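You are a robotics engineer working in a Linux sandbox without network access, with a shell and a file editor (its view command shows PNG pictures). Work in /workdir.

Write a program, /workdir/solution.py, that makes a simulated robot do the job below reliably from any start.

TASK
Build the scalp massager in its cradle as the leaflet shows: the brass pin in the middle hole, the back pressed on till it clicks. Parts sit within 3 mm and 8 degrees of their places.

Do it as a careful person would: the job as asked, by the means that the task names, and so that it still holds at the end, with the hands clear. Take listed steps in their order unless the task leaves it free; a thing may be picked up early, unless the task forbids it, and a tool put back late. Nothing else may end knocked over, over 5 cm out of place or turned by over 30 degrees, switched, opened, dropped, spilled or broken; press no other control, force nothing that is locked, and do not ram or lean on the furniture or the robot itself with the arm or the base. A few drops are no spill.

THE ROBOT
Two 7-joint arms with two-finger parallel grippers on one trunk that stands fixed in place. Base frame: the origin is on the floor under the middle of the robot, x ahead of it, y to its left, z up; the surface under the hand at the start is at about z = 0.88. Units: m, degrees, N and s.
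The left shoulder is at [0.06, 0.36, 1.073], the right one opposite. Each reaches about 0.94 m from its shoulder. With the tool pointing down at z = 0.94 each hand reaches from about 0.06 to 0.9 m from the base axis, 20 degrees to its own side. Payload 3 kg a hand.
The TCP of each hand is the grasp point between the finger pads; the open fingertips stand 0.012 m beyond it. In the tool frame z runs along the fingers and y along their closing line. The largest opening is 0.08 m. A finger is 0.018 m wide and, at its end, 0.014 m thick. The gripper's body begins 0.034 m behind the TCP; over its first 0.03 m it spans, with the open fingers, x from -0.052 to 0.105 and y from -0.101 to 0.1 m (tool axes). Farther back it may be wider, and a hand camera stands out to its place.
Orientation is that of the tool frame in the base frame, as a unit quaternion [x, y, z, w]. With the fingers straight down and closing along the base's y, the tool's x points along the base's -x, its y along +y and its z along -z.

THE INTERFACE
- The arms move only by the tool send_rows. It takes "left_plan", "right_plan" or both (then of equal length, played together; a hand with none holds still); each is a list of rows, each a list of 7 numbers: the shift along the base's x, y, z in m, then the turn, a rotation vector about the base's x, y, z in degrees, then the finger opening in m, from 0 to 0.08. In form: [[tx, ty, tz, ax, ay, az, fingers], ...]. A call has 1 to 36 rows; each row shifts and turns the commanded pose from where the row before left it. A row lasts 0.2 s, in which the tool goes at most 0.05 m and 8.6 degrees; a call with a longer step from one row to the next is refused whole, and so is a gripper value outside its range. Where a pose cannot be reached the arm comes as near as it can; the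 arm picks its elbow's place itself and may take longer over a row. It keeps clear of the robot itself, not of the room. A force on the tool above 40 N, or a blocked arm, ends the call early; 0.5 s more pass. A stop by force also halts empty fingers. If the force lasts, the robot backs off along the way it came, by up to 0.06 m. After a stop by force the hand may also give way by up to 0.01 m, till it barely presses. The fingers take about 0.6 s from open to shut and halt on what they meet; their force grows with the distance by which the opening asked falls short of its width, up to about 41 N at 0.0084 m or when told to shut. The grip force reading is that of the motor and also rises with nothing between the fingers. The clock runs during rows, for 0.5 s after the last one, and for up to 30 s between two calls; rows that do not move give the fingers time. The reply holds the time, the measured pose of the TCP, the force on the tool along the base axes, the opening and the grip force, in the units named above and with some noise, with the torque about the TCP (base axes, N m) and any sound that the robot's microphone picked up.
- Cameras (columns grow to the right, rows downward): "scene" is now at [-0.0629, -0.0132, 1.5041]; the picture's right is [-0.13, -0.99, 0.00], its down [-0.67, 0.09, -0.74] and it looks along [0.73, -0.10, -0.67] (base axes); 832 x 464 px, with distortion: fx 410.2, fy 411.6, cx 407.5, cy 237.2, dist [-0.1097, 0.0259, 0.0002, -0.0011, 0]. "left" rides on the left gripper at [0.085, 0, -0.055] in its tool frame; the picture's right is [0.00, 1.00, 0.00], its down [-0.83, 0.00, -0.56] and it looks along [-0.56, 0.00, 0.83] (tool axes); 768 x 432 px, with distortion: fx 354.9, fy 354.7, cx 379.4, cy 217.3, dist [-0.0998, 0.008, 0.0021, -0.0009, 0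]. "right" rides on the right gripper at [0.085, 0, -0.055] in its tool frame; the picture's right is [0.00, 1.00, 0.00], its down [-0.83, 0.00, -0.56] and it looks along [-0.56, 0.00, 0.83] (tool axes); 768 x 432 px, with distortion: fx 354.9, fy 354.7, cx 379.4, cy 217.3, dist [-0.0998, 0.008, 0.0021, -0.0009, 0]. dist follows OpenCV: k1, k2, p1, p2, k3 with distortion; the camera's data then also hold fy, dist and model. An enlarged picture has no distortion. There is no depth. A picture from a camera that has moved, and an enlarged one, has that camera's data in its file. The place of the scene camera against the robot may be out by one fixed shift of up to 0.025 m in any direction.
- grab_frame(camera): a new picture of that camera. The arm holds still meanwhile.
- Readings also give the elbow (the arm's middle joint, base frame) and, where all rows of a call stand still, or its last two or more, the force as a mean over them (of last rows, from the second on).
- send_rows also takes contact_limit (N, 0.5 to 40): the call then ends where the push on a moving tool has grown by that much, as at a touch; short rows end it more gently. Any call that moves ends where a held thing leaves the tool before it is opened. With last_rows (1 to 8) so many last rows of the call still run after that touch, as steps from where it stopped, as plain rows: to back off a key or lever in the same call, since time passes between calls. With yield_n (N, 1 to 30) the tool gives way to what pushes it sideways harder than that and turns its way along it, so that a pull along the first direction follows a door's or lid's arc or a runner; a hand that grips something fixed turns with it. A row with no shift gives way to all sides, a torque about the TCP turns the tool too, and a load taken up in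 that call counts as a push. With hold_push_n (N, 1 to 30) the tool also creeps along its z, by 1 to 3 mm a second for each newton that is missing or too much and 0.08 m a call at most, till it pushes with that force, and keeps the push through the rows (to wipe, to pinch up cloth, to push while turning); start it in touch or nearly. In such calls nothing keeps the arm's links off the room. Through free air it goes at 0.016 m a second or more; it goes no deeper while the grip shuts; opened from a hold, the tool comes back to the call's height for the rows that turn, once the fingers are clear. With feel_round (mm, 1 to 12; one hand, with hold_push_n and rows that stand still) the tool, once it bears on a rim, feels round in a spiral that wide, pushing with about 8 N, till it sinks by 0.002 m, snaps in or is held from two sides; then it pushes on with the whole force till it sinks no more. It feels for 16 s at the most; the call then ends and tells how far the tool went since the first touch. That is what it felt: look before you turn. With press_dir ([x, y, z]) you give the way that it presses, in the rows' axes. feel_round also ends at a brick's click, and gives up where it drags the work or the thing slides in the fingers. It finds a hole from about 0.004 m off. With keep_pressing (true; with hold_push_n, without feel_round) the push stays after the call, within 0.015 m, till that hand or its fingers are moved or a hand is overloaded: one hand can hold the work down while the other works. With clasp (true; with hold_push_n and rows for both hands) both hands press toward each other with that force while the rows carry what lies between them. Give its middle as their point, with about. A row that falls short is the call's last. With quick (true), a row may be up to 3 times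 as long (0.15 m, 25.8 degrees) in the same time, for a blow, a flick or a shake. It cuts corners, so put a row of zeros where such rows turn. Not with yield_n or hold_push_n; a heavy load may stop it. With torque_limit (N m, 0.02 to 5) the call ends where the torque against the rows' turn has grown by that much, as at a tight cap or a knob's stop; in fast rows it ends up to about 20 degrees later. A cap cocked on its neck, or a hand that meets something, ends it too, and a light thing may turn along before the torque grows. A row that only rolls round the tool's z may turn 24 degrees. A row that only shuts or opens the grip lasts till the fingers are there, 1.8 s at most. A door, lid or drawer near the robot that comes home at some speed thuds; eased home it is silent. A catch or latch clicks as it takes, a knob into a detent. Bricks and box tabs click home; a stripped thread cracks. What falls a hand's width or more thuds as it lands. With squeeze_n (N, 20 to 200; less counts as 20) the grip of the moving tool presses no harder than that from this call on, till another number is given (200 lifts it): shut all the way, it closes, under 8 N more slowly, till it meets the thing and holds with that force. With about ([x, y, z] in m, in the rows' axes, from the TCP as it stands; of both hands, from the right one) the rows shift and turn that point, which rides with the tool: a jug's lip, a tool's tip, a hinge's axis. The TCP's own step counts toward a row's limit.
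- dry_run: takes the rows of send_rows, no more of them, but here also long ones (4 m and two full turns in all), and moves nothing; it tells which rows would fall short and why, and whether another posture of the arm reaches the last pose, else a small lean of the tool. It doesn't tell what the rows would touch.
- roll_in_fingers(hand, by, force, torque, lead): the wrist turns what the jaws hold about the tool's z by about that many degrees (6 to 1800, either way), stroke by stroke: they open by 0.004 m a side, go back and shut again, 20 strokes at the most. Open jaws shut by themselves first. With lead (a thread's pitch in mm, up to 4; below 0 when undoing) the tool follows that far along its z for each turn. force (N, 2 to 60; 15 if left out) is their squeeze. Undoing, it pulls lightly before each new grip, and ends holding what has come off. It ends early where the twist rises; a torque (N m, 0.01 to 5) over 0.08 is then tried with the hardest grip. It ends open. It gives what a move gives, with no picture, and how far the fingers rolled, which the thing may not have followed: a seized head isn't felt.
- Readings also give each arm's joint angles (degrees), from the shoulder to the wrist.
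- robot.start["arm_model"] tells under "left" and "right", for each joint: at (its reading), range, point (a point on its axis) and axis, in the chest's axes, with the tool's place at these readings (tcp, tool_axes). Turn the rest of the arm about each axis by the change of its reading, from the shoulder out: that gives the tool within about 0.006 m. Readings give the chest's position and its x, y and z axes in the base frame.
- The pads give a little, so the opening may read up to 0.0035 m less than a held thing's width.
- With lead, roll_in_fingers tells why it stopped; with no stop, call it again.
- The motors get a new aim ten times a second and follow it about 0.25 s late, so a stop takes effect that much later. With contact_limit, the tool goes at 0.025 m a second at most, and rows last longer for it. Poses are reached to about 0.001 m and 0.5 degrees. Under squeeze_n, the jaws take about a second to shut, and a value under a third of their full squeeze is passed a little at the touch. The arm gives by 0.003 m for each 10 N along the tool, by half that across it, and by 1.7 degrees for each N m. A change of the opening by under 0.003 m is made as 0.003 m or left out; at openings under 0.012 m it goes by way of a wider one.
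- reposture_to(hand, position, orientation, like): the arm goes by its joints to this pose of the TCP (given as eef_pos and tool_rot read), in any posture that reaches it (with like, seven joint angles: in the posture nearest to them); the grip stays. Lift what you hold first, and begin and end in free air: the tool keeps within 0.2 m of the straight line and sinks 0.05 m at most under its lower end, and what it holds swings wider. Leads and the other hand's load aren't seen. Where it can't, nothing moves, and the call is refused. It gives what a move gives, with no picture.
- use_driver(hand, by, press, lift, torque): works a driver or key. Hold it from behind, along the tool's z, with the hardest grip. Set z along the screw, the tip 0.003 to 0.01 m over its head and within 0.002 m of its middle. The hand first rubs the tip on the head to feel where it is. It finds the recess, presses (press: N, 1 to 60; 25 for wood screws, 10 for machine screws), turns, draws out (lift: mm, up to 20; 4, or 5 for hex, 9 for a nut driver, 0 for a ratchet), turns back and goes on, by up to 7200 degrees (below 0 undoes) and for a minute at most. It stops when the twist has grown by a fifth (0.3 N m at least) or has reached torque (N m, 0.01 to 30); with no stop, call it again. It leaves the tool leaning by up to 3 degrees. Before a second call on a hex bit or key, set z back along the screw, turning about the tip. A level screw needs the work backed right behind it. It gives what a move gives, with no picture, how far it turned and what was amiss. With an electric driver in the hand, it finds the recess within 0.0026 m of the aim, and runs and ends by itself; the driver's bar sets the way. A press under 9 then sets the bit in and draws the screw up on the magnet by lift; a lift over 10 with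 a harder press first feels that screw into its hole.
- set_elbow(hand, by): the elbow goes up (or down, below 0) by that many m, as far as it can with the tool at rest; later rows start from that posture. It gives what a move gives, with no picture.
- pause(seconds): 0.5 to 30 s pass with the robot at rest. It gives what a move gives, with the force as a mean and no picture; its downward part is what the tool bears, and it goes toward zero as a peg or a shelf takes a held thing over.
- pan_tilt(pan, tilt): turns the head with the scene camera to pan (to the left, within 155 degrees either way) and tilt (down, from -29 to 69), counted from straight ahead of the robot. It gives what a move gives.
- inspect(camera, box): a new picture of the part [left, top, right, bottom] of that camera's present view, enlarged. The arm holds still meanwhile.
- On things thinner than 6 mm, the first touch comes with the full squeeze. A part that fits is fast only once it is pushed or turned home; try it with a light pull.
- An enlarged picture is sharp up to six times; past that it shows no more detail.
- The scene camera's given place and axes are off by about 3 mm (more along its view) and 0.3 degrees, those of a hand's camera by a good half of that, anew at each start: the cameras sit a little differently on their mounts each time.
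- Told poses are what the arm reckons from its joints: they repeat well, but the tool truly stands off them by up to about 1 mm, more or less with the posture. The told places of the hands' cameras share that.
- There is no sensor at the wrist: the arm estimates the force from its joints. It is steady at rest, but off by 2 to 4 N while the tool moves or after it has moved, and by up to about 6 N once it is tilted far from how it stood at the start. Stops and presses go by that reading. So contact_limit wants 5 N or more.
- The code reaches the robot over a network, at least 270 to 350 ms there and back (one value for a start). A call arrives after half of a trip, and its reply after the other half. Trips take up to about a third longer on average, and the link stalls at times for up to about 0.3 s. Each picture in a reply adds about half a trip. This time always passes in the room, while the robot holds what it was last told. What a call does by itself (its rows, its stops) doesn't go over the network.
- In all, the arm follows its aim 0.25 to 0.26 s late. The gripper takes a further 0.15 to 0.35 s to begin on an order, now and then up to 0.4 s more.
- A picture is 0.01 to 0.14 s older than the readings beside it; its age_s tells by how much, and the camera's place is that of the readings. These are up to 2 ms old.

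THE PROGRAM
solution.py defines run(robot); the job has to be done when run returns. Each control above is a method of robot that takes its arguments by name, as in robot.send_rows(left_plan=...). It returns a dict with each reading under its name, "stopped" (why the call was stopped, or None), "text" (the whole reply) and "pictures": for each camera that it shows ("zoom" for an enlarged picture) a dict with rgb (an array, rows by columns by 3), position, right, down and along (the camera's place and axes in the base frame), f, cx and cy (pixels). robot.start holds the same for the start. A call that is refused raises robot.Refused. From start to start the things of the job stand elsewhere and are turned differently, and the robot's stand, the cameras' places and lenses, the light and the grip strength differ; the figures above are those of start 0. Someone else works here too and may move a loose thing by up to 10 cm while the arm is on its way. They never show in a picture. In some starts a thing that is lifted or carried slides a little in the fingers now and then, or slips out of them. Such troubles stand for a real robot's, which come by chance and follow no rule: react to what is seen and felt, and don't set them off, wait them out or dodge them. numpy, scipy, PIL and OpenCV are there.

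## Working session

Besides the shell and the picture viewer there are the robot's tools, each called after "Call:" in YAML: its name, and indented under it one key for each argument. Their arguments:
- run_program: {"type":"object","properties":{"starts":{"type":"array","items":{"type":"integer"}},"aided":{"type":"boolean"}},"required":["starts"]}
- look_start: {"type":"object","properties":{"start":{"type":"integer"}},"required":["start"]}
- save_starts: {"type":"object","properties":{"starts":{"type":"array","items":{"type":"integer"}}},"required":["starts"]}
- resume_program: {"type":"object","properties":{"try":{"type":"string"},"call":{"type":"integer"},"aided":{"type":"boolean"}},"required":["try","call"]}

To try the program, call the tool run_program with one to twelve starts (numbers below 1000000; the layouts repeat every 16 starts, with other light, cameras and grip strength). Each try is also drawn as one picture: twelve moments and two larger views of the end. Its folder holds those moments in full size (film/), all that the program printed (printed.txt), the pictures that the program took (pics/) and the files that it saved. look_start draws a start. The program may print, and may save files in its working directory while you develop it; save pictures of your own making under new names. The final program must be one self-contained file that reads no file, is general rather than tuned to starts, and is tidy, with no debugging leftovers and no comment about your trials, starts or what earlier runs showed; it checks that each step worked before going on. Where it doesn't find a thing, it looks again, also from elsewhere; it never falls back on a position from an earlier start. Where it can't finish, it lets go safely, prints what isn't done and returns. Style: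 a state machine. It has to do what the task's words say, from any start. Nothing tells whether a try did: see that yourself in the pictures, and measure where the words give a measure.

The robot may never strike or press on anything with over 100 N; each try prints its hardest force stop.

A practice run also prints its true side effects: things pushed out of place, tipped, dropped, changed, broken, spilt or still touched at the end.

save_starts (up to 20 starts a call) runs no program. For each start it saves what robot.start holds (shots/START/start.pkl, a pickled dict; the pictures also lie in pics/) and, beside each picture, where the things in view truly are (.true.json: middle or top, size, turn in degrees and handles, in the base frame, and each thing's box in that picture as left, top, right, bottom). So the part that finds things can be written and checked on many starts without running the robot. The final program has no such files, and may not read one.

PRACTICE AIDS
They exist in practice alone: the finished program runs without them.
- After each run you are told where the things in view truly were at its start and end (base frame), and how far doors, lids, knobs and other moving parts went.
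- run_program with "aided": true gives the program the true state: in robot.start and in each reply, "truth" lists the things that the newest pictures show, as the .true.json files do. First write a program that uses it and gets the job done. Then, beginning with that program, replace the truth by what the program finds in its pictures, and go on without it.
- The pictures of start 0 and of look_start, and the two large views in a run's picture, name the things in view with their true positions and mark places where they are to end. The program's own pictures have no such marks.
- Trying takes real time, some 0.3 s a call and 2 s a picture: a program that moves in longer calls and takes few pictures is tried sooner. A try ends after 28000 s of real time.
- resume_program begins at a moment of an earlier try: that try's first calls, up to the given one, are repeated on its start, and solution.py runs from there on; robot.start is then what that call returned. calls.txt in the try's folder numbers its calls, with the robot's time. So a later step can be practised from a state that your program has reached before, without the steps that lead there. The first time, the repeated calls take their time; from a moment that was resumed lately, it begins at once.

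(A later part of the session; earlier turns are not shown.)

```bash
cd /workdir && cat dev/src/30_view.py dev/src/40_find.py
```

```text
# ---------------------------------------------------------------------------------- pictures

def sample(image, pixels, method=cv2.INTER_LINEAR):
    """The image's values at an array of (column, row); zero outside of it."""
    flat = pixels.reshape(-1, 2)
    padded = np.zeros((len(flat) // 1024 + 1, 1024, 2), np.float32)
    padded.reshape(-1, 2)[:len(flat)] = flat
    values = cv2.remap(image, padded, None, method).reshape(-1, *image.shape[2:])
    return values[:len(flat)].reshape(*pixels.shape[:-1], *image.shape[2:])


def ramp(values, none, full):
    return np.clip((values - none) / (full - none), 0, 1)


class View:
    """A picture with its camera. The camera's place and axes can be corrected after the fact."""

    def __init__(self, picture, arm=None):
        self.rgb = np.asarray(picture["rgb"])
        self.size = self.rgb.shape[1::-1]
        self.focal = np.array([picture["f"], picture.get("fy") or picture["f"]])
        self.centre = np.array([picture["cx"], picture["cy"]])
        self.distortion = picture["dist"][:4] if picture.get("dist") is not None else np.zeros(4)
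        self.eye = np.array(picture["position"], float)
        self.axes = Rotation.from_matrix([picture["right"], picture["down"], picture["along"]]).as_matrix()
        self.free = np.zeros(self.rgb.shape[:2], np.uint8)
        self.free[3:-3, 3:-3] = 1
        self.arm, self.likenesses = arm, {}
        if arm is not None:
            self.tool = arm.pose
            self.correct(*arm.camera_error @ self.tool.R.T)
            self._mask_fingers(arm.width)
        red, green, blue = np.moveaxis(np.log(cv2.GaussianBlur(self.rgb.astype(np.float32), (0, 0), 0.8) + 8), -1, 0)
        self.colours = np.dstack([red - blue, green - (red + blue) / 2, (red + green + blue) / 3])
        self.tones = self.rgb.astype(np.float32) @ np.float32([[0.33, 0.9, -0.6], [0.33, 0, 1.2], [0.33, -0.9, -0.6]]) / 255

    def correct(self, shift, turn):
        self.eye = self.eye + shift
        self.axes = self.axes @ spin(turn).T

    def into_tool(self):
        """From now on the view works in the tool's frame."""
        self.eye, self.axes = (self.eye - self.tool.p) @ self.tool.R, self.axes @ self.tool.R

    def _mask_fingers(self, width):
        for corners, side in itertools.product(FINGER_BLOCKS, (1, -1)):
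            grown = corners + 1.5 * MM * np.sign(corners - corners.mean((0, 1, 2)))
            points = (block_skin(grown, 6 * MM) + [0, width / 2, 0]) * [1, side, 1]
            hull = cv2.convexHull(self.project(self.tool.p + points @ self.tool.R.T).astype(np.int32))
            cv2.fillConvexPoly(self.free, hull, 0)

    def project(self, points):
        right, down, along = np.moveaxis((points - self.eye) @ self.axes.T, -1, 0)
        along = np.maximum(along, np.hypot(right, down) / 1.7 + 1e-6)
        x, y = right / along, down / along
        k1, k2, p1, p2 = self.distortion
        r2 = x * x + y * y
        scale = 1 + k1 * r2 + k2 * r2 * r2
        bent = np.stack([x * scale + 2 * p1 * x * y + p2 * (r2 + 2 * x * x),
                         y * scale + 2 * p2 * x * y + p1 * (r2 + 2 * y * y)], -1)
        return bent * self.focal + self.centre

    def read(self, image, points):
        return sample(image, self.project(points))

    def shows(self, points, things=()):
        """Which points lie in the picture, hidden neither by the fingers nor by the things."""
        shown = sample(self.free, self.project(points), cv2.INTER_NEAREST) > 0
        if len(things) and shown.any():
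            starts = points[shown][:, None]
            rays = starts + np.geomspace(1.0, 100.0, 36)[:, None] * MM * unit(self.eye - starts)
            shown[shown] = distance_to(things, rays, 0.0).min(1) > -0.25 * MM
        return shown

    def cover(self, body, margin=1):
        """A mask of the pixels within the body's hull."""
        mask = np.zeros_like(self.free)
        hull = cv2.convexHull(np.rint(self.project(body.skin(10 * MM))).astype(np.int32))
        return cv2.dilate(cv2.fillConvexPoly(mask, hull, 1), np.ones((2 * margin + 1,) * 2))

    def likeness(self, shape):
        """For each pixel, from 0 to 1, how well its colour suits a part; colours count from the board's."""
        if shape not in self.likenesses:
            self.likenesses[shape] = self._compare_colours(shape)
        return self.likenesses[shape]

    def _compare_colours(self, shape):
        warm, green, _ = np.moveaxis(self.colours - self.arm.board_colour, -1, 0)
        if shape is WOOD:
            glare = ramp(self.rgb[..., 0].astype(np.float32), 240, 252)
            return (ramp(warm, 0.15, 0.25) * ramp(warm, 0.7, 0.55)
                    * ramp(green, 0.0, 0.025) * ramp(green - 0.05 * glare, 0.12, 0.08))
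        if shape is BRASS:
            return ramp(warm, 0.3, 0.5) * ramp(green - 0.1 * warm, 0.02, 0.05)
        if shape is DISC:
            return ramp(green - 0.5 * np.abs(warm), 0.1, 0.3)
        return ramp(warm, 0.25, 0.45) * ramp(green - 0.12 * warm, -0.02, -0.05)

    def match(self, points, tangents, reach, image):
        """Looks for the image's edges beside a model's edge points.

        Gives each point's miss in m, the direction in the room along which it counts, and a weight.
        """
        pixels = self.project(points)
        along = unit(self.project(points + 0.1 * MM * tangents) - pixels + 1e-9)
        normal = along[:, ::-1] * [1, -1]
        slopes = np.stack([((self.project(points + 0.1 * MM * e) - pixels) * normal).sum(1) for e in np.eye(3)], 1)
        scale = np.linalg.norm(slopes, axis=1) / (0.1 * MM)
        step = max(reach * np.median(scale), 2.0) / 8
        offsets = np.arange(-9, 10) * step
        spots = pixels[:, None] + offsets[:, None] * normal[:, None]
        change = sum(sample(image, spots + max(step, 0.8) * (shift * along + normal)[:, None])
                     - sample(image, spots + max(step, 0.8) * (shift * along - normal)[:, None]) for shift in (-1, 0, 1))
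        strength = np.linalg.norm(np.atleast_3d(change), axis=-1) / 3
        before, here, after = strength[:, :-2], strength[:, 1:-1], strength[:, 2:]
        merit = here * (here >= np.maximum(before, after)) * np.exp(-(offsets[1:-1] / offsets[-1]) ** 2)
        best = np.arange(len(points)), merit.argmax(1)
        between = (before - after)[best] / np.minimum(2 * (before + after - 2 * here)[best], -1e-9)
        miss = (offsets[1:-1][best[1]] + step * np.clip(between, -0.5, 0.5)) / scale
        return miss, unit(slopes), ramp(merit[best], 0.02, 0.1)


class Outline:
    """The edges of some bodies as far as a view shows them."""

    def __init__(self, view, bodies, others=()):
        points, tangents = (np.vstack(part) for part in zip(*(body.edges(view.eye) for body in bodies)))
        shown = view.shows(points, [*bodies, *others])
        self.view, self.points, self.tangents = view, points[shown], tangents[shown]
        distance = np.linalg.norm(self.points - view.eye, axis=1)
        self.blur = np.hypot(0.2 * MM, 0.4 * distance / view.focal[0])

    def equations(self, pivot, reach, image):
        """Weighted rows and misses for a shift and a turn about the pivot."""
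        if not len(self.points):
            return np.zeros((0, 6)), np.zeros(0)
        miss, slopes, weight = self.view.match(self.points, self.tangents, reach, image)
        weight = np.sqrt(weight) / (1 + (miss / np.maximum(reach / 2.5, 1.5 * self.blur)) ** 2) / (3 * self.blur)
        return np.hstack([slopes, np.cross(self.points - pivot, slopes)]) * weight[:, None], miss * weight

    def hits(self):
        """For each point, from 0 to 1, whether the picture has an edge right there."""
        if not len(self.points):
            return np.zeros(0)
        miss, _, weight = self.view.match(self.points, self.tangents, 1.5 * MM, self.view.tones)
        return np.sqrt(weight) * ramp(np.abs(miss) / self.blur, 3.0, 1.5)


def settle(equations, offset, spread):
    """The step that best meets the equations, held back by how far it is from the first guess."""
    rows, misses = (np.concatenate(part) for part in zip(*equations))
    return np.linalg.solve(rows.T @ rows + np.diag(spread ** -2.0), rows.T @ misses - offset / spread ** 2)


def leeway(shift, degrees):
    return np.concatenate([np.broadcast_to(shift, 3), np.radians(np.broadcast_to(degrees, 3))])


def fit(body, views, others, reaches, spread, by_colour=False):
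    """Moves a body till its edges lie on those in the views."""
    images = [view.likeness(body.shape) if by_colour else view.tones for view in views]
    offset = np.zeros(6)
    for reach in reaches:
        step = settle([Outline(view, [body], others).equations(body.middle, reach * MM, image)
                       for view, image in zip(views, images)], offset, spread)
        body, offset = body.moved(step[:3], spin(step[3:])), offset + step
    return body


def register(view, landmarks, others, reaches, spread):
    """Corrects a view's camera till the landmarks lie on its edges. Returns the whole correction."""
    offset = np.zeros(6)
    for reach in reaches:
        rows, misses = Outline(view, landmarks, others).equations(view.eye, reach * MM, view.tones)
        step = settle([(-rows, misses)], offset, spread)
        view.correct(step[:3], step[3:])
        offset += step
    return offset


# ---------------------------------------------------------------------------------- finding the board

def spot_board(view, middle, span, cell, headings):
    """The board's likeliest place near a middle, from the pattern of its stands and cradle; with a score."""
    template_span = BOARD_HALF.max() - 20 * MM
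    across = np.arange(-template_span, template_span + cell / 2, cell)
    spots = np.stack(np.meshgrid(across, across, [0.0], indexing="ij"), -1)[:, :, 0]
    wide = np.arange(-span - template_span, span + template_span, cell)
    points = np.stack(np.meshgrid(wide, wide, [STAND.length], indexing="ij"), -1)[:, :, 0] + middle
    seen = view.shows(points)
    warmth = view.read(view.colours, points)[..., 0]
    warmth = np.where(seen, np.clip(warmth - np.median(warmth[seen]), -0.2, 0.4), 0).astype(np.float32)
    best = (-1.0, None)
    for heading in headings:
        board = Board(np.zeros(3), heading)
        template = np.zeros(spots.shape[:2], np.float32)
        for body, weight in [(board.cradle, 0.5), *((stand, 1.0) for stand in board.stands)]:
            template[np.linalg.norm(spots - body.foot, axis=-1) < body.shape.radius] = weight
        inside = board.outside(spots) < -8 * MM
        template = (template - template[inside].mean()) * inside
        energy = cv2.matchTemplate(warmth ** 2, inside.astype(np.float32), cv2.TM_CCORR)
        scores = cv2.matchTemplate(warmth, template, cv2.TM_CCORR) / np.sqrt((energy + 1e-3 * inside.sum()) * (template ** 2).sum())
        at = np.unravel_index(scores.argmax(), scores.shape)
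        if scores[at] > best[0]:
            best = scores[at], Board(middle + np.append(wide[list(at)] + template_span, 0), heading)
    return best


def calibrate(arm, views, board, board_spread):
    """Finds how the arm's camera sits on its mount and where the board stands. Returns the board."""
    rows, values = [], []
    for view in views:
        lever, R = np.cross(np.eye(3), board.middle - view.eye).T, view.tool.R
        shift, turn = np.split(register(view, board.landmarks, (), (7, 6, 5, 4, 3, 2, 2, 1.5, 1.5), leeway(5 * MM, 0.6)), 2)
        noise = leeway(0.5 * MM, 0.2)
        zero = np.zeros((3, 3))
        rows.append(np.block([[R, lever @ R, -np.eye(3), zero], [zero, R, zero, -np.eye(3)]]) / noise[:, None])
        values.append(np.append(shift + lever @ turn, turn) / noise)
    spread = np.append(leeway(3 * MM, 0.2), board_spread)
    camera_shift, camera_turn, shift, turn = settle(list(zip(rows, values)), np.zeros(12), spread).reshape(4, 3)
    arm.camera_error = arm.camera_error + [camera_shift, camera_turn]
    for view in views:
        view.correct(shift + np.cross(turn, view.eye - board.middle), turn)
    return Board(board.middle + shift, board.heading + np.degrees(turn[2]))


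def board_colour(view, board):
    points = board.place(*combinations(*np.linspace(-0.9, 0.9, 20) * BOARD_HALF[:, None]))
    return np.median(view.read(view.colours, points[view.shows(points)]), 0)


# ---------------------------------------------------------------------------------- finding the parts

SEARCH_CELL = 2.5 * MM
SEARCH_ROOM = np.array([(-300, 200), (-310, 310), (-10, 75)]) * MM
LOOSE_SHAPES = (BACK, DISC, BRASS, WOOD)
BORNE_OUT = 0.55
HIDDEN = -1.0


def support(body, views, others):
    """From 0 to 1, how well the views bear a body out by its edges and its colour."""
    hits, colours = [], []
    skin = body.skin(3 * MM)
    for view in views:
        hits.append(Outline(view, [body], others).hits())
        facing = skin[body.distance(skin + 2 * MM * unit(view.eye - skin)) > 1.2 * MM]
        facing = facing[view.shows(facing, [body, *others])]
        glare = view.read(view.rgb, facing)[:, 0] > 250
        colours.append(np.maximum(view.read(view.likeness(body.shape), facing), 0.6 * glare))
    hits, colours = np.concatenate(hits), np.concatenate(colours)
    if min(len(hits), len(colours)) < 12 or len(colours) < 0.04 * len(skin):
        return HIDDEN
    return hits.mean() * ramp(colours.mean(), 0.2, 0.6)


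def thickest(points, radius):
    return points[cKDTree(points).query_ball_point(points, radius, return_length=True).argmax()]


def streak(points, pin, elevations):
    """The middle and the direction of a cloud's thickest streak of a pin's length, and which points lie in it."""
    middle = thickest(points, pin.radius)
    axes = direction(*combinations(np.arange(0, 360, 12), elevations))
    for _ in range(3):
        along = (points - middle) @ axes.T
        across = ((points - middle) ** 2).sum(1)[:, None] - along ** 2
        within = (np.abs(along) < 0.7 * pin.length) & (across < (5 * MM) ** 2)
        best = within.sum(0).argmax()
        axis, used, along = axes[best], within[:, best], along[within[:, best], best]
        middle = points[used].mean(0) + (np.percentile(along, (2, 98)).mean() - along.mean()) * axis
    return middle, axis, used


class Search:
    """Finds parts as clouds of points that have the part's colour in the views that show them."""

    def __init__(self, views, board, head):
        self.views, self.board, self.head, self.known = views, board, head, [*board.landmarks, head]
        self.unexplained = [view.free & ~(view.cover(board.cradle) & ~view.cover(head, 0)) for view in views]
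        images = [np.dstack([view.likeness(shape) * mask for shape in LOOSE_SHAPES])
                  for view, mask in zip(views, self.unexplained)]
        xs, ys, heights = (np.arange(low, high, SEARCH_CELL) for low, high in SEARCH_ROOM)
        layer = board.place(*combinations(xs, ys), 0.0)
        clouds = [[] for _ in LOOSE_SHAPES]
        for height in heights:
            points = layer + height * UP
            points = points[board.distance(points) > 0]
            votes = sum(view.read(image, points) for view, image in zip(views, images))
            for cloud, vote in zip(clouds, votes.T):
                cloud.append(points[vote > 1.3])
        self.clouds = {shape: np.vstack(cloud) for shape, cloud in zip(LOOSE_SHAPES, clouds)}

    def cloud(self, shape):
        points = self.clouds[shape]
        if shape is BACK:
            offsets = points - self.head.top
            points = points[(np.linalg.norm(offsets[:, :2], axis=1) > CRADLE.radius) | (offsets[:, 2] > 4 * MM)][::7]
        points = points[distance_to(self.known, points) > 2 * MM]
        shown = np.array([view.shows(points, self.known) & (view.read(mask, points) > 0)
                          for view, mask in zip(self.views, self.unexplained)])
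        alike = np.array([view.read(view.likeness(shape), points) for view in self.views]) * shown
        return points[(alike.sum(0) > 1.3) & (alike.sum(0) > 0.62 * shown.sum(0))]

    def guesses(self, shape, points):
        """Ways in which a part may lie in the thickest bit of a cloud, and the points that they use."""
        if shape not in PINS:
            middle = thickest(points, 30 * MM)
            for _ in range(4):
                used = np.linalg.norm((points - middle)[:, :2], axis=1) < shape.radius + 3 * MM
                middle = points[used].mean(0)
            heights = self.board.ground(middle), middle[2] - shape.length / 4
            return [Body(shape, [*middle[:2], height]) for height in heights], used
        middle, axis, used = streak(points, shape, (0, 20, 45, 70, 88))
        ways = [(middle, axis)]
        if axis[2] > 0.3:
            ways.append((np.append(middle[:2], self.board.ground(middle) + shape.length / 2), UP))
            low = points[(points[:, 2] < self.board.ground(points) + 11 * MM)
                         & (np.linalg.norm((points - middle)[:, :2], axis=1) < 0.7 * shape.length)]
            ways += [streak(low, shape, (0,))[:2]] if len(low) >= 10 else []
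        return [Body(shape, at - sign * way * shape.length / 2, sign * way) for at, way in ways for sign in (1, -1)], used

    def toppled(self, shape, middle):
        """For each slope of its axis, the way of lying near a middle in which a part least oversteps its colour."""
        shifts = middle + np.column_stack(combinations(*[np.linspace(-12, 12, 7) * MM] * 3))
        images = [(1 - view.likeness(shape)) * mask for view, mask in zip(self.views, self.unexplained)]
        guesses = []
        for elevation in (-65, -31, 0, 25, 55):
            ways = []
            for axis in direction(np.arange(0, 360, 20), elevation):
                skin = Body(shape, np.zeros(3), axis).skin(8 * MM)[::5]
                feet = shifts - skin.mean(0)
                misses = sum(view.read(image, feet[:, None] + skin).mean(1) for view, image in zip(self.views, images))
                ways.append((misses.min(), Body(shape, feet[misses.argmin()], axis)))
            guesses.append(min(ways, key=lambda way: way[0])[1])
        return guesses

    def refine(self, guess, spread, roughly):
        """The guess fitted to the views, after its support. A pin that stands free on its tip needs more of it."""
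        if roughly:
            reach = 4 if guess.shape in PINS else 8
            guess = fit(guess, self.views, self.known, np.linspace(reach, 2.5, reach), spread, by_colour=True)
        body = fit(guess, self.views, self.known, (2.5, 2, 1.5, 1.5), spread)
        props = [thing for thing in self.known if thing is not self.board]
        on_tip = body.shape in PINS and body.axis[2] > 0.5 and distance_to(props, body.skin()).min() > 2.5 * MM
        return support(body, self.views, self.known) - 0.1 * on_tip, body

    def accept(self, body):
        self.known.append(self.board.levelled(body))
        if body.shape in PINS:
            self.unexplained = [mask & ~view.cover(body) for view, mask in zip(self.views, self.unexplained)]

    def find(self, shape, count, usual=()):
        """Up to so many parts of a shape. Where the cloud lies at one of the usual places, that is tried first."""
        first = len(self.known)
        points = self.cloud(shape)
        for guess in usual:
            if (guess.distance(points) < 1 * MM).sum() >= 12 and len(self.known) < first + count:
                score, body = self.refine(guess, leeway(1.5 * MM, 1.5), roughly=False)
                LOG(shape.name, 'usual', round(score, 2))
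                if score > BORNE_OUT:
                    self.accept(body)
        tried = np.zeros((1, 3))
        for _ in range(count + 4):
            points = self.cloud(shape)
            points = points[cKDTree(tried).query(points)[0] > SEARCH_CELL]
            if len(self.known) == first + count or len(points) < 20:
                break
            guesses, used = self.guesses(shape, points)
            results = [self.refine(guess, leeway(10 * MM, 20), roughly=True) for guess in guesses]
            if shape in PINS:
                results += [self.refine(body.moved(slide * body.axis), leeway(4 * MM, 8), roughly=False)
                            for score, body in results if 0.3 < score < 0.75 for slide in (-3 * MM, 3 * MM)]
            elif not any(score > BORNE_OUT and body.axis[2] > 0.99 for score, body in results):
                results += [self.refine(guess, leeway(10 * MM, 20), roughly=True)
                            for guess in self.toppled(shape, points[used].mean(0))]
            score, body = max(results, key=lambda result: result[0])
            LOG(shape.name, int(used.sum()), [round(float(r[0]), 2) for r in results])
            tried = np.vstack([tried, points[used]])
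            if score > BORNE_OUT:
                self.accept(body)
        return self.known[first:]


def hole_places(head, heading):
    """The mouths of the holes in the head's floor: the middle one, then the ring."""
    ring = direction(heading + np.arange(0, 360, 60)) @ turn_onto(UP, head.axis).T
    return head.at(HEAD_FLOOR) + HOLE_CIRCLE * np.vstack([np.zeros(3), ring])


def hole_heading(head, views, headings):
    """The heading of the ring of holes, from the dark holes and the pale heads of the pins in them."""
    holes = np.array([hole_places(head, heading)[1:] for heading in headings])[:, :, None]
    circle = direction(np.arange(0, 360, 20))
    contrasts = []
    for height, inner, outer in ((-1.2 * MM, 3.4 * MM, 7.0 * MM), (PIN_HEAD, 5.2 * MM, 8.5 * MM)):
        sums = np.zeros((2, 2, len(headings), 6))
        for view in views:
            floor = np.median(view.read(view.colours, holes + 9 * MM * circle)[..., 2])
            image = view.likeness(WOOD) if height > 0 else ramp(view.colours[..., 2], floor - 0.1, floor - 0.7)
            for total, radius in zip(sums, (inner, outer)):
                points = holes + height * head.axis + radius * circle
                shown = view.shows(points + 1.5 * MM * head.axis, [head])
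                total += [(view.read(image.astype(np.float32), points) * shown).sum(-1), shown.sum(-1)]
        means = sums[:, 0] / (sums[:, 1] + 3)
        contrasts.append(means[0] - means[1])
    score = ndimage.gaussian_filter1d(np.max(contrasts, 0).sum(1), 2.0, mode="nearest")
    return headings[score.argmax()]


class Clutter:
    """Whatever else is on the counter, as an outline seen from above that is taken to reach up to a height."""
    CELL = 2.5 * MM
    HALF = np.array([330, 440]) * MM

    def __init__(self, views, board, parts):
        self.board, self.height = board, board.counter + 24 * MM
        xs, ys = (np.arange(-half, half, self.CELL) for half in self.HALF)
        points = board.place(xs[:, None], ys, 0.0)
        beyond = board.outside(points)
        seen, bare = np.zeros((2, *beyond.shape), bool)
        for view in views:
            shown, colours = view.shows(points), view.read(view.colours, points)
            beside = shown & (beyond > 10 * MM) & (beyond < 30 * MM)
            if beside.sum() > 300:
                warm, green, bright = np.moveaxis(colours - np.median(colours[beside], 0), -1, 0)
                bare |= shown & (np.abs(warm) < 0.2) & (np.abs(green) < 0.12) & (bright < 0.55)
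                seen |= shown
        taken = seen & ~bare & (beyond > 3 * MM)
        for part in parts:
            if part.shape not in PINS:
                taken &= np.linalg.norm((points - part.foot)[..., :2], axis=-1) > part.shape.radius + 5 * MM
        taken = ndimage.binary_opening(taken, np.ones((8, 8)))
        taken |= ndimage.binary_closing(taken, np.ones((15, 15))) & (beyond > 3 * MM)
        self.field = (ndimage.distance_transform_edt(~taken) - ndimage.distance_transform_edt(taken)) * self.CELL
        self.field -= np.sign(self.field) * self.CELL / 2

    def bounds(self):
        return self.board.middle - 1.0, np.append(self.board.middle[:2] + 1.0, self.height)

    def beside(self, points):
        cells = np.rint((self.board.local(points)[..., :2] + self.HALF) / self.CELL).astype(int)
        return self.field[tuple(np.moveaxis(np.clip(cells, 0, np.array(self.field.shape) - 1), -1, 0))]

    def distance(self, points):
        return np.maximum(self.beside(points), points[..., 2] - self.height)


class Leaflet:
    """The room behind the board in which the leaflet leans back."""
    LEAN = np.radians(30)

    def __init__(self, board):
        self.foot = board.place(BOARD_HALF[0] + 15 * MM, 0.0, -BOARD_THICKNESS)
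        self.normal = board.R @ [-np.cos(self.LEAN), 0.0, np.sin(self.LEAN)]

    def bounds(self):
        return self.foot - [0.02, 0.4, 0.0], self.foot + [0.4, 0.4, 0.3]

    def distance(self, points):
        return np.maximum((points - self.foot) @ self.normal, self.foot[2] + 30 * MM - points[..., 2])


class Bench:
    """What is known of the board, the massager's head, the parts and the things around them."""
    GROUND_WEIGHT = 3.0

    def __init__(self, board, clutter, head, heading, parts):
        self.board, self.clutter, self.head, self.heading, self.parts = board, clutter, head, heading, parts
        self.leaflet = Leaflet(board)

    def with_part(self, part):
        return Bench(self.board, self.clutter, self.head, self.heading, [*self.parts, part])

    def things(self, without=None):
        return [self.clutter, self.leaflet, *self.bodies(without)]

    def bodies(self, without=None):
        return [body for body in (self.board.cradle, *self.board.stands, self.head, *self.parts) if body is not without]

    @property
    def top(self):
        return max(body.bounds()[1][2] for body in self.bodies())

    def clearance(self, points, things):
        """The least gap of each set of points; a gap to the ground counts several times."""
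        gaps = np.full(points.shape[:-1], Shape.BORDER)
        low = points[..., 2] < self.top + Shape.BORDER
        gaps[~low] = np.minimum(self.leaflet.distance(points[~low]), Shape.BORDER)
        near = points[low]
        over_ground = near[:, 2] - np.where(self.board.outside(near) < 1.5 * MM, self.board.height, self.board.counter)
        gaps[low] = np.minimum(distance_to(things, near), self.GROUND_WEIGHT * over_ground)
        return gaps.min(-1)

    def seats(self, shape):
        """A part of this shape at each of the places where it belongs."""
        holes, axis = hole_places(self.head, self.heading), self.head.axis
        if shape in PINS:
            feet = (holes[:1] if shape is BRASS else holes[1:]) + (PIN_HEAD - shape.length) * axis
        else:
            feet = holes[:1] + (PIN_HEAD + (DISC_PLATE if shape is BACK else 0.0)) * axis
        return [Body(shape, foot, axis) for foot in feet]

    @staticmethod
    def sits(part, seat):
        return (part.shape is seat.shape and np.linalg.norm(part.top - seat.top) < 3 * MM
                and angle_between(part.axis, seat.axis) < (8 if part.shape in PINS else 4))

    def free_seats(self, shape):
        return [seat for seat in self.seats(shape) if not any(self.sits(part, seat) for part in self.parts)]

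    def loose(self, shape=None):
        return [part for part in self.parts if shape in (None, part.shape)
                and not any(self.sits(part, seat) for seat in self.seats(part.shape))]

    def strays(self):
        """The loose parts that lie in or on the head."""
        return [part for part in self.loose() if part.middle[2] > self.head.foot[2] - 15 * MM
                and np.linalg.norm((part.middle - self.head.foot)[:2]) < HEAD.radius + 5 * MM]
```

```bash
cd /workdir && cat dev/src/50_plan.py
```

```text
# ---------------------------------------------------------------------------------- planning

HOVER = 45 * MM
AMPLE = 4.5 * MM
SAFE_TIP = 70

Options = namedtuple("Options", "p R opening merit")
Move = namedtuple("Move", "pose opening clearance path joints")
Handle = namedtuple("Handle", "height width sideways depths tilts gaps")

PIN_HANDLE = Handle(-5, 14, (-5, 0, 5), (4.5, 8), np.arange(-50, 51, 6.25), (6, 11))
HANDLES = {BRASS: PIN_HANDLE, WOOD: PIN_HANDLE,
           DISC: Handle(-6, 11.6, (0,), (5, 8, 10), np.arange(-30, 31, 5), (12,)),
           BACK: Handle(-10, 36, (0,), (3,), np.arange(-30, 31, 5), (16,))}
RIGHTING_HANDLES = {DISC: Handle(-16.5, 70, (-4, 0, 4), (4, 7), np.arange(-175, 181, 5), (9.5,)),
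                    BACK: Handle(-10, 36, (-4, 0, 4), (3, 7), np.arange(-105, 106, 5), (8, 16))}

# Where the pads may meet a pin, in mm: how far from its top, how far toward the top from the pads' middle,
# the pin's width there, and how much less sure such a hold is.
PIN_SPOTS = np.array([(5, 0, 14, 0.0), (5, 4, 14, 0.1), (5, -4, 14, 0.1), (5, 7, 14, 0.6), (5, -7, 14, 0.6),
                      (5, 9, 14, 1.2), (5, -9, 14, 1.2), (16, 4.5, 9, 0.5), (18, 8, 9, 0.9), (24, 8, 9, 1.8),
                      (31, 8, 9, 2.8), (37, 8, 9, 3.8)])


def options_at(points, R, in_tool, opening, merit):
    """Poses that have the points at the given places in the tool's frame."""
    p = points - np.einsum("nij,nj->ni", R, np.stack(np.broadcast_arrays(*in_tool), -1) * np.ones((len(R), 1)))
    return Options(p, R, opening * np.ones(len(R)), merit * np.ones(len(R)))


def only(options, keep):
    return Options(*(field[keep] for field in options))


def worth(clearance):
    """What a clearance counts for: the first two millimetres most, and nothing beyond what is ample."""
    return np.minimum(clearance, AMPLE) + np.minimum(clearance, 2 * MM)


def handle_grasps(part, handles=HANDLES):
    """Grasps on a pin's head or a knob, from which the part can be set down upright."""
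    handle = handles[part.shape]
    heading, tilt, x, z, gap = combinations(np.arange(0, 360, 7.5), handle.tilts, handle.sideways, handle.depths, handle.gaps)
    R = turn_onto(UP, part.axis) @ attitude(heading + heading_of(part.axis), tilt)
    merit = -(0.08 * np.abs(x) + 0.15 * z + 0.012 * np.abs(tilt) + 4.0 * ramp(np.abs(tilt), 105, 125)
              + 2.0 * np.abs(R[:, 2, 1])) * MM
    return options_at(part.at(part.shape.length + handle.height * MM), R, (x * MM, 0.0, z * MM),
                      (handle.width + gap) * MM, merit)


def cross_grasps(pin):
    """Grasps across a pin, with the fingertips just past its axis or as far down as the surface under it allows."""
    steep = abs(pin.axis[2]) > 0.8
    spots = PIN_SPOTS[PIN_SPOTS[:, 0] * MM < pin.shape.length - 5 * MM]
    flip, skew, tilt, spot, y, deep, gap = combinations(
        (0, 180), (0, 30, 60, 90, 120, 150) if steep else (0, -8, 8, -16, 16, -25, 25), (0, -12, 12, -24, 24, -36),
        range(len(spots)), (0, -1.5, 1.5), (0, 0.5, 1), (5, 9))
    from_top, lead, width, unsure = spots[spot].T
    points, R = pin.at(pin.shape.length - from_top * MM), attitude(heading_of(pin.axis) + flip + skew, tilt)
    x, skew = lead * np.sign(R[:, :, 0] @ pin.axis) * (not steep), np.abs(skew) * (not steep)
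    room = (points[:, 2] - pin.skin()[:, 2].min()) / MM - 1.5 - R[:, 2, 0] * x - 9 * np.abs(R[:, 2, 0])
    z = np.clip(12 + deep * room / R[:, 2, 2], 4.0, 10.2)
    opening = (14 if steep else width) + 2 * (9 + np.abs(x)) * np.tan(np.radians(skew)) + gap
    merit = -(unsure + 0.2 * np.abs(y) + 0.1 * z + 0.7 * np.maximum(z - 7.5, 0) + 0.01 * np.abs(tilt)
              + skew * (0.11 + 0.03 * np.maximum(-lead - 3, 0)))
    return options_at(points, R, (x * MM, y * MM, z * MM), opening * MM, merit * MM)


def end_grasps(pin):
    """Grasps on the two ends of a lying pin."""
    length = pin.shape.length / MM
    flip, skew, tilt, x, y, gap = combinations((90, 270), (0, -5, 5, -10, 10, -15, 15), (0, -8, 8, -16, 16),
                                               np.arange(-6, 6.1, 1.5), (0, -1.5, 1.5), (6, 10))
    off_middle = np.abs(x) + length / 2 * np.sin(np.radians(np.abs(skew)))
    merit = -(3.5 + 0.1 * off_middle + 0.4 * np.maximum(off_middle - 3, 0) + 0.2 * np.abs(y) + 0.02 * np.abs(tilt))
    options = options_at(pin.middle, attitude(heading_of(pin.axis) + flip + skew, tilt), (x * MM, y * MM, 7.7 * MM),
                         (length + gap) * MM, merit * MM)
    return only(options, (off_middle < 9) & (abs(pin.axis[2]) < 0.3))


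def carrying_grasps(part):
    """Grasps that serve to move a part to a roomier place, or to right one that has toppled."""
    if part.shape not in PINS:
        return handle_grasps(part, HANDLES if part.axis[2] > 0.8 else RIGHTING_HANDLES)
    return Options(*(np.concatenate(pair) for pair in zip(cross_grasps(part), end_grasps(part))))


def sure_grasps(part):
    """The carrying grasps that hold deep and square."""
    options = carrying_grasps(part)
    return only(options, options.merit > -2.8 * MM)


def wall_grasps(head):
    """Grasps on the head's wall, leaning so far that the hand can tip the head over from there."""
    heading, side, tilt, depth = combinations(np.arange(0, 360, 10), (-1, 1), (-53, -47), (11, 14, 17))
    R = attitude(heading, tilt)
    corner = (PAD_END - 2 * MM) * np.abs(R[:, 2, 2]) + PAD_HALF_WIDTH * np.abs(R[:, 2, 0])
    points = head.top + (HEAD.radius - 2.5 * MM) * side[:, None] * R[:, :, 1] + np.outer(corner - depth * MM, UP)
    return options_at(points, R, (0.0, 0.0, 2 * MM), 16 * MM, (0.3 * depth - 0.1 * tilt) * MM)


def shutting_freely(options, part, others):
    """Those grasps in which the fingertips meet nothing else on their way in to the part."""
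    width = np.where(np.abs(options.R[:, :, 1] @ part.axis) > 0.8, part.shape.length, 11 * MM)[:, None]
    x, share, side = combinations((-8 * MM, 0.0, 8 * MM), np.linspace(0, 1, 6), (-0.5, 0.5))
    y = side * (width + share * (options.opening[:, None] - width))
    tips = np.stack(np.broadcast_arrays(x, y, PAD_END), -1) @ np.swapaxes(options.R, 1, 2) + options.p[:, None]
    return only(options, distance_to(others, tips, 0.0).min(1) > -0.5 * MM)


def aligned(pose, planned, seen):
    """The pose that puts a part that is held as seen where it would be if it were held as planned."""
    target = planned.out_of(pose)
    R = turn_onto(pose.R @ seen.axis, target.axis) @ pose.R
    return Pose(target.foot - R @ seen.foot, R)


def as_gripped(part, pose):
    """The part in the tool's frame once the pads have centred it and squared it up."""
    held = part.into(pose)
    lengthwise = abs(held.axis[1]) > 0.8
    axis = unit(held.axis * ([0, 1, 0] if lengthwise else [1, 0, 1]))
    height = np.clip(([0, 0, 6 * MM] - held.foot) @ held.axis, 0, part.shape.length)
    height = part.shape.length / 2 if lengthwise else height
    return Body(part.shape, held.at(height) * [1, 0, 1] - height * axis, axis)


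def grip_widths(held):
    """The least and the most that the fingers can read on a part that they hold."""
    if held.shape is HEAD:
        return 3 * MM, 8 * MM
    if held.shape is DISC and np.linalg.norm(held.at(DISC_PLATE / 2) - [0, 0, 5.5 * MM]) < 7 * MM:
        return 2 * DISC.radius - 6 * MM, 2 * DISC.radius + 2 * MM
    if abs(held.axis[1]) > 0.8:
        return held.shape.length - 4 * MM, held.shape.length + 2 * MM
    width = HANDLES[held.shape].width * MM
    return (5.5 * MM if held.shape in PINS else width - 3 * MM), width + 1.5 * MM


class Planner:
    """Chooses poses and routes for one arm."""

    def __init__(self, arm, bench):
        self.arm, self.kinematics, self.bench = arm, arm.kinematics, bench

    def within_reach(self, pose, spare=20 * MM):
        """The pose, drawn toward the shoulder as far as is needed."""
        inward = unit((self.kinematics.shoulder - pose.p) * [1, 1, 0])
        for _ in range(2):
            pose = Pose(pose.p + inward * max(spare - self.kinematics.spare_reach(*pose), 0.0), pose.R)
        return pose

    def route(self, joints, start, goal, held=None, then=()):
        """A path up, over all things and down to the goal, with the joints at its end; or None."""
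        top = COUNTER_HEIGHT + 0.15 if self.bench is None else self.bench.top

        def aloft(pose):
            below = pose.p[2] - ROUGH_HAND.placed(*pose, 0.08)[:, 2].min()
            if held is not None:
                below = max(below, np.linalg.norm(held.skin(10 * MM), axis=1).max())
            return raised(pose, max(top + 18 * MM + below - pose.p[2], 0.0))

        first, last = self.within_reach(aloft(start)), self.within_reach(aloft(goal))
        for windings in (0, -1, 1):
            across = [self.within_reach(pose) for pose in line(first, last, windings)]
            if self.bench and min(self.bench.leaflet.distance(ROUGH_HAND.placed(*pose, 0.08)).min() for pose in across) < 0:
                continue
            path = line(start, first) + across + line(last, goal)
            followed = self.kinematics.follow(joints, path + list(then))
            if followed is not None and self.stays_inside(followed[1]):
                return path, followed[0]
        return None

    def stays_inside(self, places):
        """Whether the elbow stays near the shoulder's side and the wrist near the board; walls may stand beside."""
        outward = np.sign(self.kinematics.shoulder[1]) * (places[:, Kinematics.ELBOW, 1] - self.kinematics.shoulder[1])
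        if outward.max() > max(outward[0] + 5 * MM, 35 * MM):
            return False
        if self.bench is None:
            return True
        x, y, _ = self.bench.board.local(places[:, Kinematics.WRIST]).T
        return not ((x > -BOARD_HALF[0] - 0.07) & (np.abs(y) > BOARD_HALF[1] + 0.15)).any()

    def ranked(self, options, things, least):
        """The options that the hand fits into with the least clearance or more, best first."""
        spare = np.minimum(*(self.kinematics.spare_reach(options.p + lift * UP, options.R) for lift in (0.0, HOVER)))
        usable = np.flatnonzero((spare > 4 * MM) & (options.R[:, 2, 2] < -0.58))
        merit = options.merit + 0.04 * np.minimum(spare, 50 * MM)
        bound = np.full(len(merit), -1.0)
        for batch in np.array_split(usable, len(usable) // 500 + 1):
            points = ROUGH_HAND.placed(options.p[batch], options.R[batch], options.opening[batch])
            bound[batch] = self.bench.clearance(points, things)
            maybe_tall = (self.bench.clutter.beside(points) < 5 * MM) & (points[..., 2] < self.bench.board.counter + 0.1)
            merit[batch] -= 1.5 * MM * maybe_tall.any(-1)
        promise = worth(bound) + merit
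        order = [i for i in np.argsort(-promise) if bound[i] >= least][:1200]
        waiting = []
        for batch in (order[first:first + 12] for first in range(0, len(order), 12)):
            while waiting and -waiting[0][0] > promise[batch[0]] - 0.3 * MM:
                yield heapq.heappop(waiting)[1:]
            points = FINE_HAND.placed(options.p[batch], options.R[batch], options.opening[batch])
            gaps = np.minimum(*(self.bench.clearance(points + lift * UP, things) for lift in (0.0, 12 * MM)))
            for i, gap in zip(batch, gaps):
                if gap >= least:
                    heapq.heappush(waiting, (-worth(gap) - merit[i], i, gap))
        yield from (entry[1:] for entry in sorted(waiting))

    def moves(self, joints, start, options, things, least, held=None, tries=14):
        """The best options that the arm can get to in a sound posture; each path ends above its pose."""
        tried = []
        for i, gap in self.ranked(options, things, least):
            pose = Pose(options.p[i], options.R[i])
            if alike(Pose(options.p[tried], options.R[tried]), pose, 55 * MM, 14).any():
                continue
            tried.append(i)
            found = self.route(joints, start, raised(pose, HOVER), held, then=line(raised(pose, HOVER), pose))
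            if found and self.is_sound(found[1]):
                yield Move(pose, options.opening[i], gap, *found)
            if len(tried) == tries:
                return

    def is_sound(self, joints):
        """Whether the wrist is well bent and high enough, and every joint well clear of its stops."""
        wrist = self.kinematics.forward(joints)[1][Kinematics.WRIST]
        return (abs(joints[Kinematics.WRIST]) > np.radians(15) and wrist[2] > self.bench.board.counter + 0.13
                and self.kinematics.spare_turn(joints).min() > 14)

    def setting(self, joints, start, held, without=None):
        """The move that sets a held part into a free seat, or None. A part yet to be taken needs more room."""
        seats = self.bench.free_seats(held.shape)
        is_pin = held.shape in PINS
        seat, heading, depth = combinations(range(len(seats)), np.arange(0, 360, 10), (8, 5.5, 3) if is_pin else (0,))
        feet = np.array([each.foot for each in seats])[seat]
        if is_pin:
            feet = feet + np.outer(held.shape.length - PIN_HEAD - depth * MM, self.bench.head.axis)
        R = yaw(heading) @ turn_onto(TOOL_DOWN @ held.axis, UP) @ TOOL_DOWN
        options = options_at(feet, R, held.foot, (HANDLES[held.shape].width + 8) * MM,
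                             (0.3 * depth + 0.2 * likeness_of_turns(R, start.R)) * MM)
        least = (1.2 if without is None else 2.2) * MM
        return next(self.moves(joints, start, options, self.bench.things(without), least, held), None)

    def laying(self, joints, start, held, without=None):
        """The move that lays a held part on the board, if possible so that it can be set in from there; or None."""
        moves = self.layings(joints, start, held, without)
        first = next(moves, None)
        if first is None or without is not None:
            return first
        for move in itertools.chain([first], moves):
            laid = self.bench.board.lay(held.out_of(move.pose))
            after = Planner(self.arm, self.bench.with_part(laid))
            if after.grasp(move.joints, move.pose, laid, handle_grasps(laid), after.setting, 3.5 * MM):
                return move
        return first

    def layings(self, joints, start, held, without):
        """Moves that lay a held part on a roomy bit of the board, the most promising first."""
        bench, board = self.bench, self.bench.board
        things = bench.things(without)
        tilts = np.arange(-48, 41 if held.shape in PINS else 53, 2.0)
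        slopes = np.degrees(np.arcsin((attitude(0, tilts) @ held.axis)[:, 2]))
        tilt = tilts[(np.abs(slopes - (PIN_SLOPE if held.shape in PINS else 90)) + 0.2 * np.abs(tilts)).argmin()]
        opening = grip_widths(held)[1] + 6 * MM
        skin = held.skin(6 * MM)
        lowest = min((skin @ attitude(0, tilt).T)[:, 2].min() - 0.7 * MM,
                     ROUGH_HAND.placed(np.zeros(3), attitude(0, tilt), opening)[:, 2].min() - 1.2 * MM)
        x, y, heading = combinations(np.arange(-120, 61, 20) * MM, np.arange(-120, 121, 20) * MM, np.arange(0, 360, 22.5))
        R = attitude(heading, tilt)
        p = board.place(x, y, -lowest)
        room = bench.clearance(skin @ np.swapaxes(R, 1, 2) + p[:, None] + 4 * MM * UP, things)
        room[board.outside(p + R @ held.middle) > -held.shape.length / 2 - 6 * MM] = -1.0
        merit = 0.3 * room - 0.004 * np.hypot(x + 0.08, y)
        if held.shape in PINS:
            again = attitude(np.degrees(np.arctan2(*(R @ held.axis).T[1::-1])), -45)
            head = p + R @ held.at(held.shape.length - PIN_HEAD / 2)
            points = ROUGH_HAND.placed(head + 6 * MM * UP, again, np.full(len(R), 0.03))
            merit += bench.clearance(points, things) + 3 * MM * np.array([self.suits(Pose(*pose)) for pose in zip(head, again)])
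        keep = room > 6 * MM
        options = Options(p[keep], R[keep], np.full(keep.sum(), opening), merit[keep])
        return self.moves(joints, start, options, things, 2 * MM, held, tries=24)

    def emptying(self, joints, start, angle):
        """The move that takes the head by its wall, and the path from above it that tips it over; or None."""
        grasps = self.moves(joints, start, wall_grasps(self.bench.head), self.bench.things(), 1 * MM, tries=24)
        for move in itertools.islice(grasps, 8):
            path = self.tipping(move.joints, move.pose, angle)
            if path is not None:
                return move, path
        return None

    def tipping(self, joints, grasp, angle):
        """A path that carries the head low over a roomy bit of the board and there tips it by an angle; or None."""
        bench, held = self.bench, self.bench.head.into(grasp)
        points = np.vstack([ROUGH_HAND.placed(np.zeros(3), np.eye(3), 6 * MM), held.skin(6 * MM),
                            [seat.into(grasp).foot for seat in bench.seats(WOOD)]])
        x, y, heading = combinations(np.arange(-130, 61, 20) * MM, np.arange(-160, 61, 20) * MM, np.arange(0, 360, 22.5))
        turns = [attitude(heading, attitude_angles(grasp.R)[1] + each) for each in (SAFE_TIP, angle)]
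        lowest = min((points @ R[0].T)[:, 2].min() for R in turns)
        p = bench.board.place(x, y, 14 * MM - lowest) - (turns[1] @ held.top) * [1, 1, 0]
        gap = np.min([bench.clearance(points @ np.swapaxes(R, 1, 2) + p[:, None], bench.things()) for R in turns], 0)
        room = np.min([np.linalg.norm((bench.board.place(x, y) - body.middle)[:, :2], axis=1) - body.shape.radius
                       for body in bench.bodies()] + [-2 * bench.board.outside(bench.board.place(x, y))], 0)
        options = only(Options(p, turns[0], np.full(len(p), 6 * MM), 0.1 * room), gap > 8 * MM)
        for move in self.moves(joints, raised(grasp, HOVER), options, bench.things(), 4 * MM, held, tries=24):
            tip = line(move.pose, Pose(move.pose.p, attitude(*attitude_angles(move.pose.R) + [0, angle - SAFE_TIP, 0])), swing=3)
            followed = self.kinematics.follow(move.joints, tip)
            if followed and self.is_sound(followed[0]) and self.stays_inside(followed[1]):
                return move.path + line(move.path[-1], move.pose) + tip
        return None

    def suits(self, pose):
        """From 0 to 1, how well a pose that leans its fingers sideways suits the arm."""
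        lean = unit(pose.R[:2, 2])
        outward = unit((pose.p - self.kinematics.shoulder)[:2])
        heading = attitude_angles(pose.R)[0] * np.sign(self.kinematics.shoulder[1])
        return float(-0.3 < lean @ outward < 0.6 and heading < 30 and self.kinematics.spare_reach(*pose) > 30 * MM)

    def grasp(self, joints, start, part, options, then, least, failed=()):
        """The best grasp after which the move 'then' can be made, or None. Grasps like failed ones come last."""
        options.merit[:] += 0.1 * MM * likeness_of_turns(options.R, start.R)
        for pose in failed:
            options.merit[alike(options, pose, 8 * MM, 11)] -= 3 * MM
        others = self.bench.bodies(without=part)
        options = shutting_freely(options, part, others)
        room = min(distance_to(others, part.skin()).min(), 0.0) - 1.5 * MM
        for move in itertools.islice(self.moves(joints, start, options, self.bench.things(), least, tries=24), 8):
            held = as_gripped(part, move.pose)
            if distance_to(others, held.out_of(move.pose).skin()).min() > room and then(move.joints, move.pose, held, part):
                return move
        return None
```

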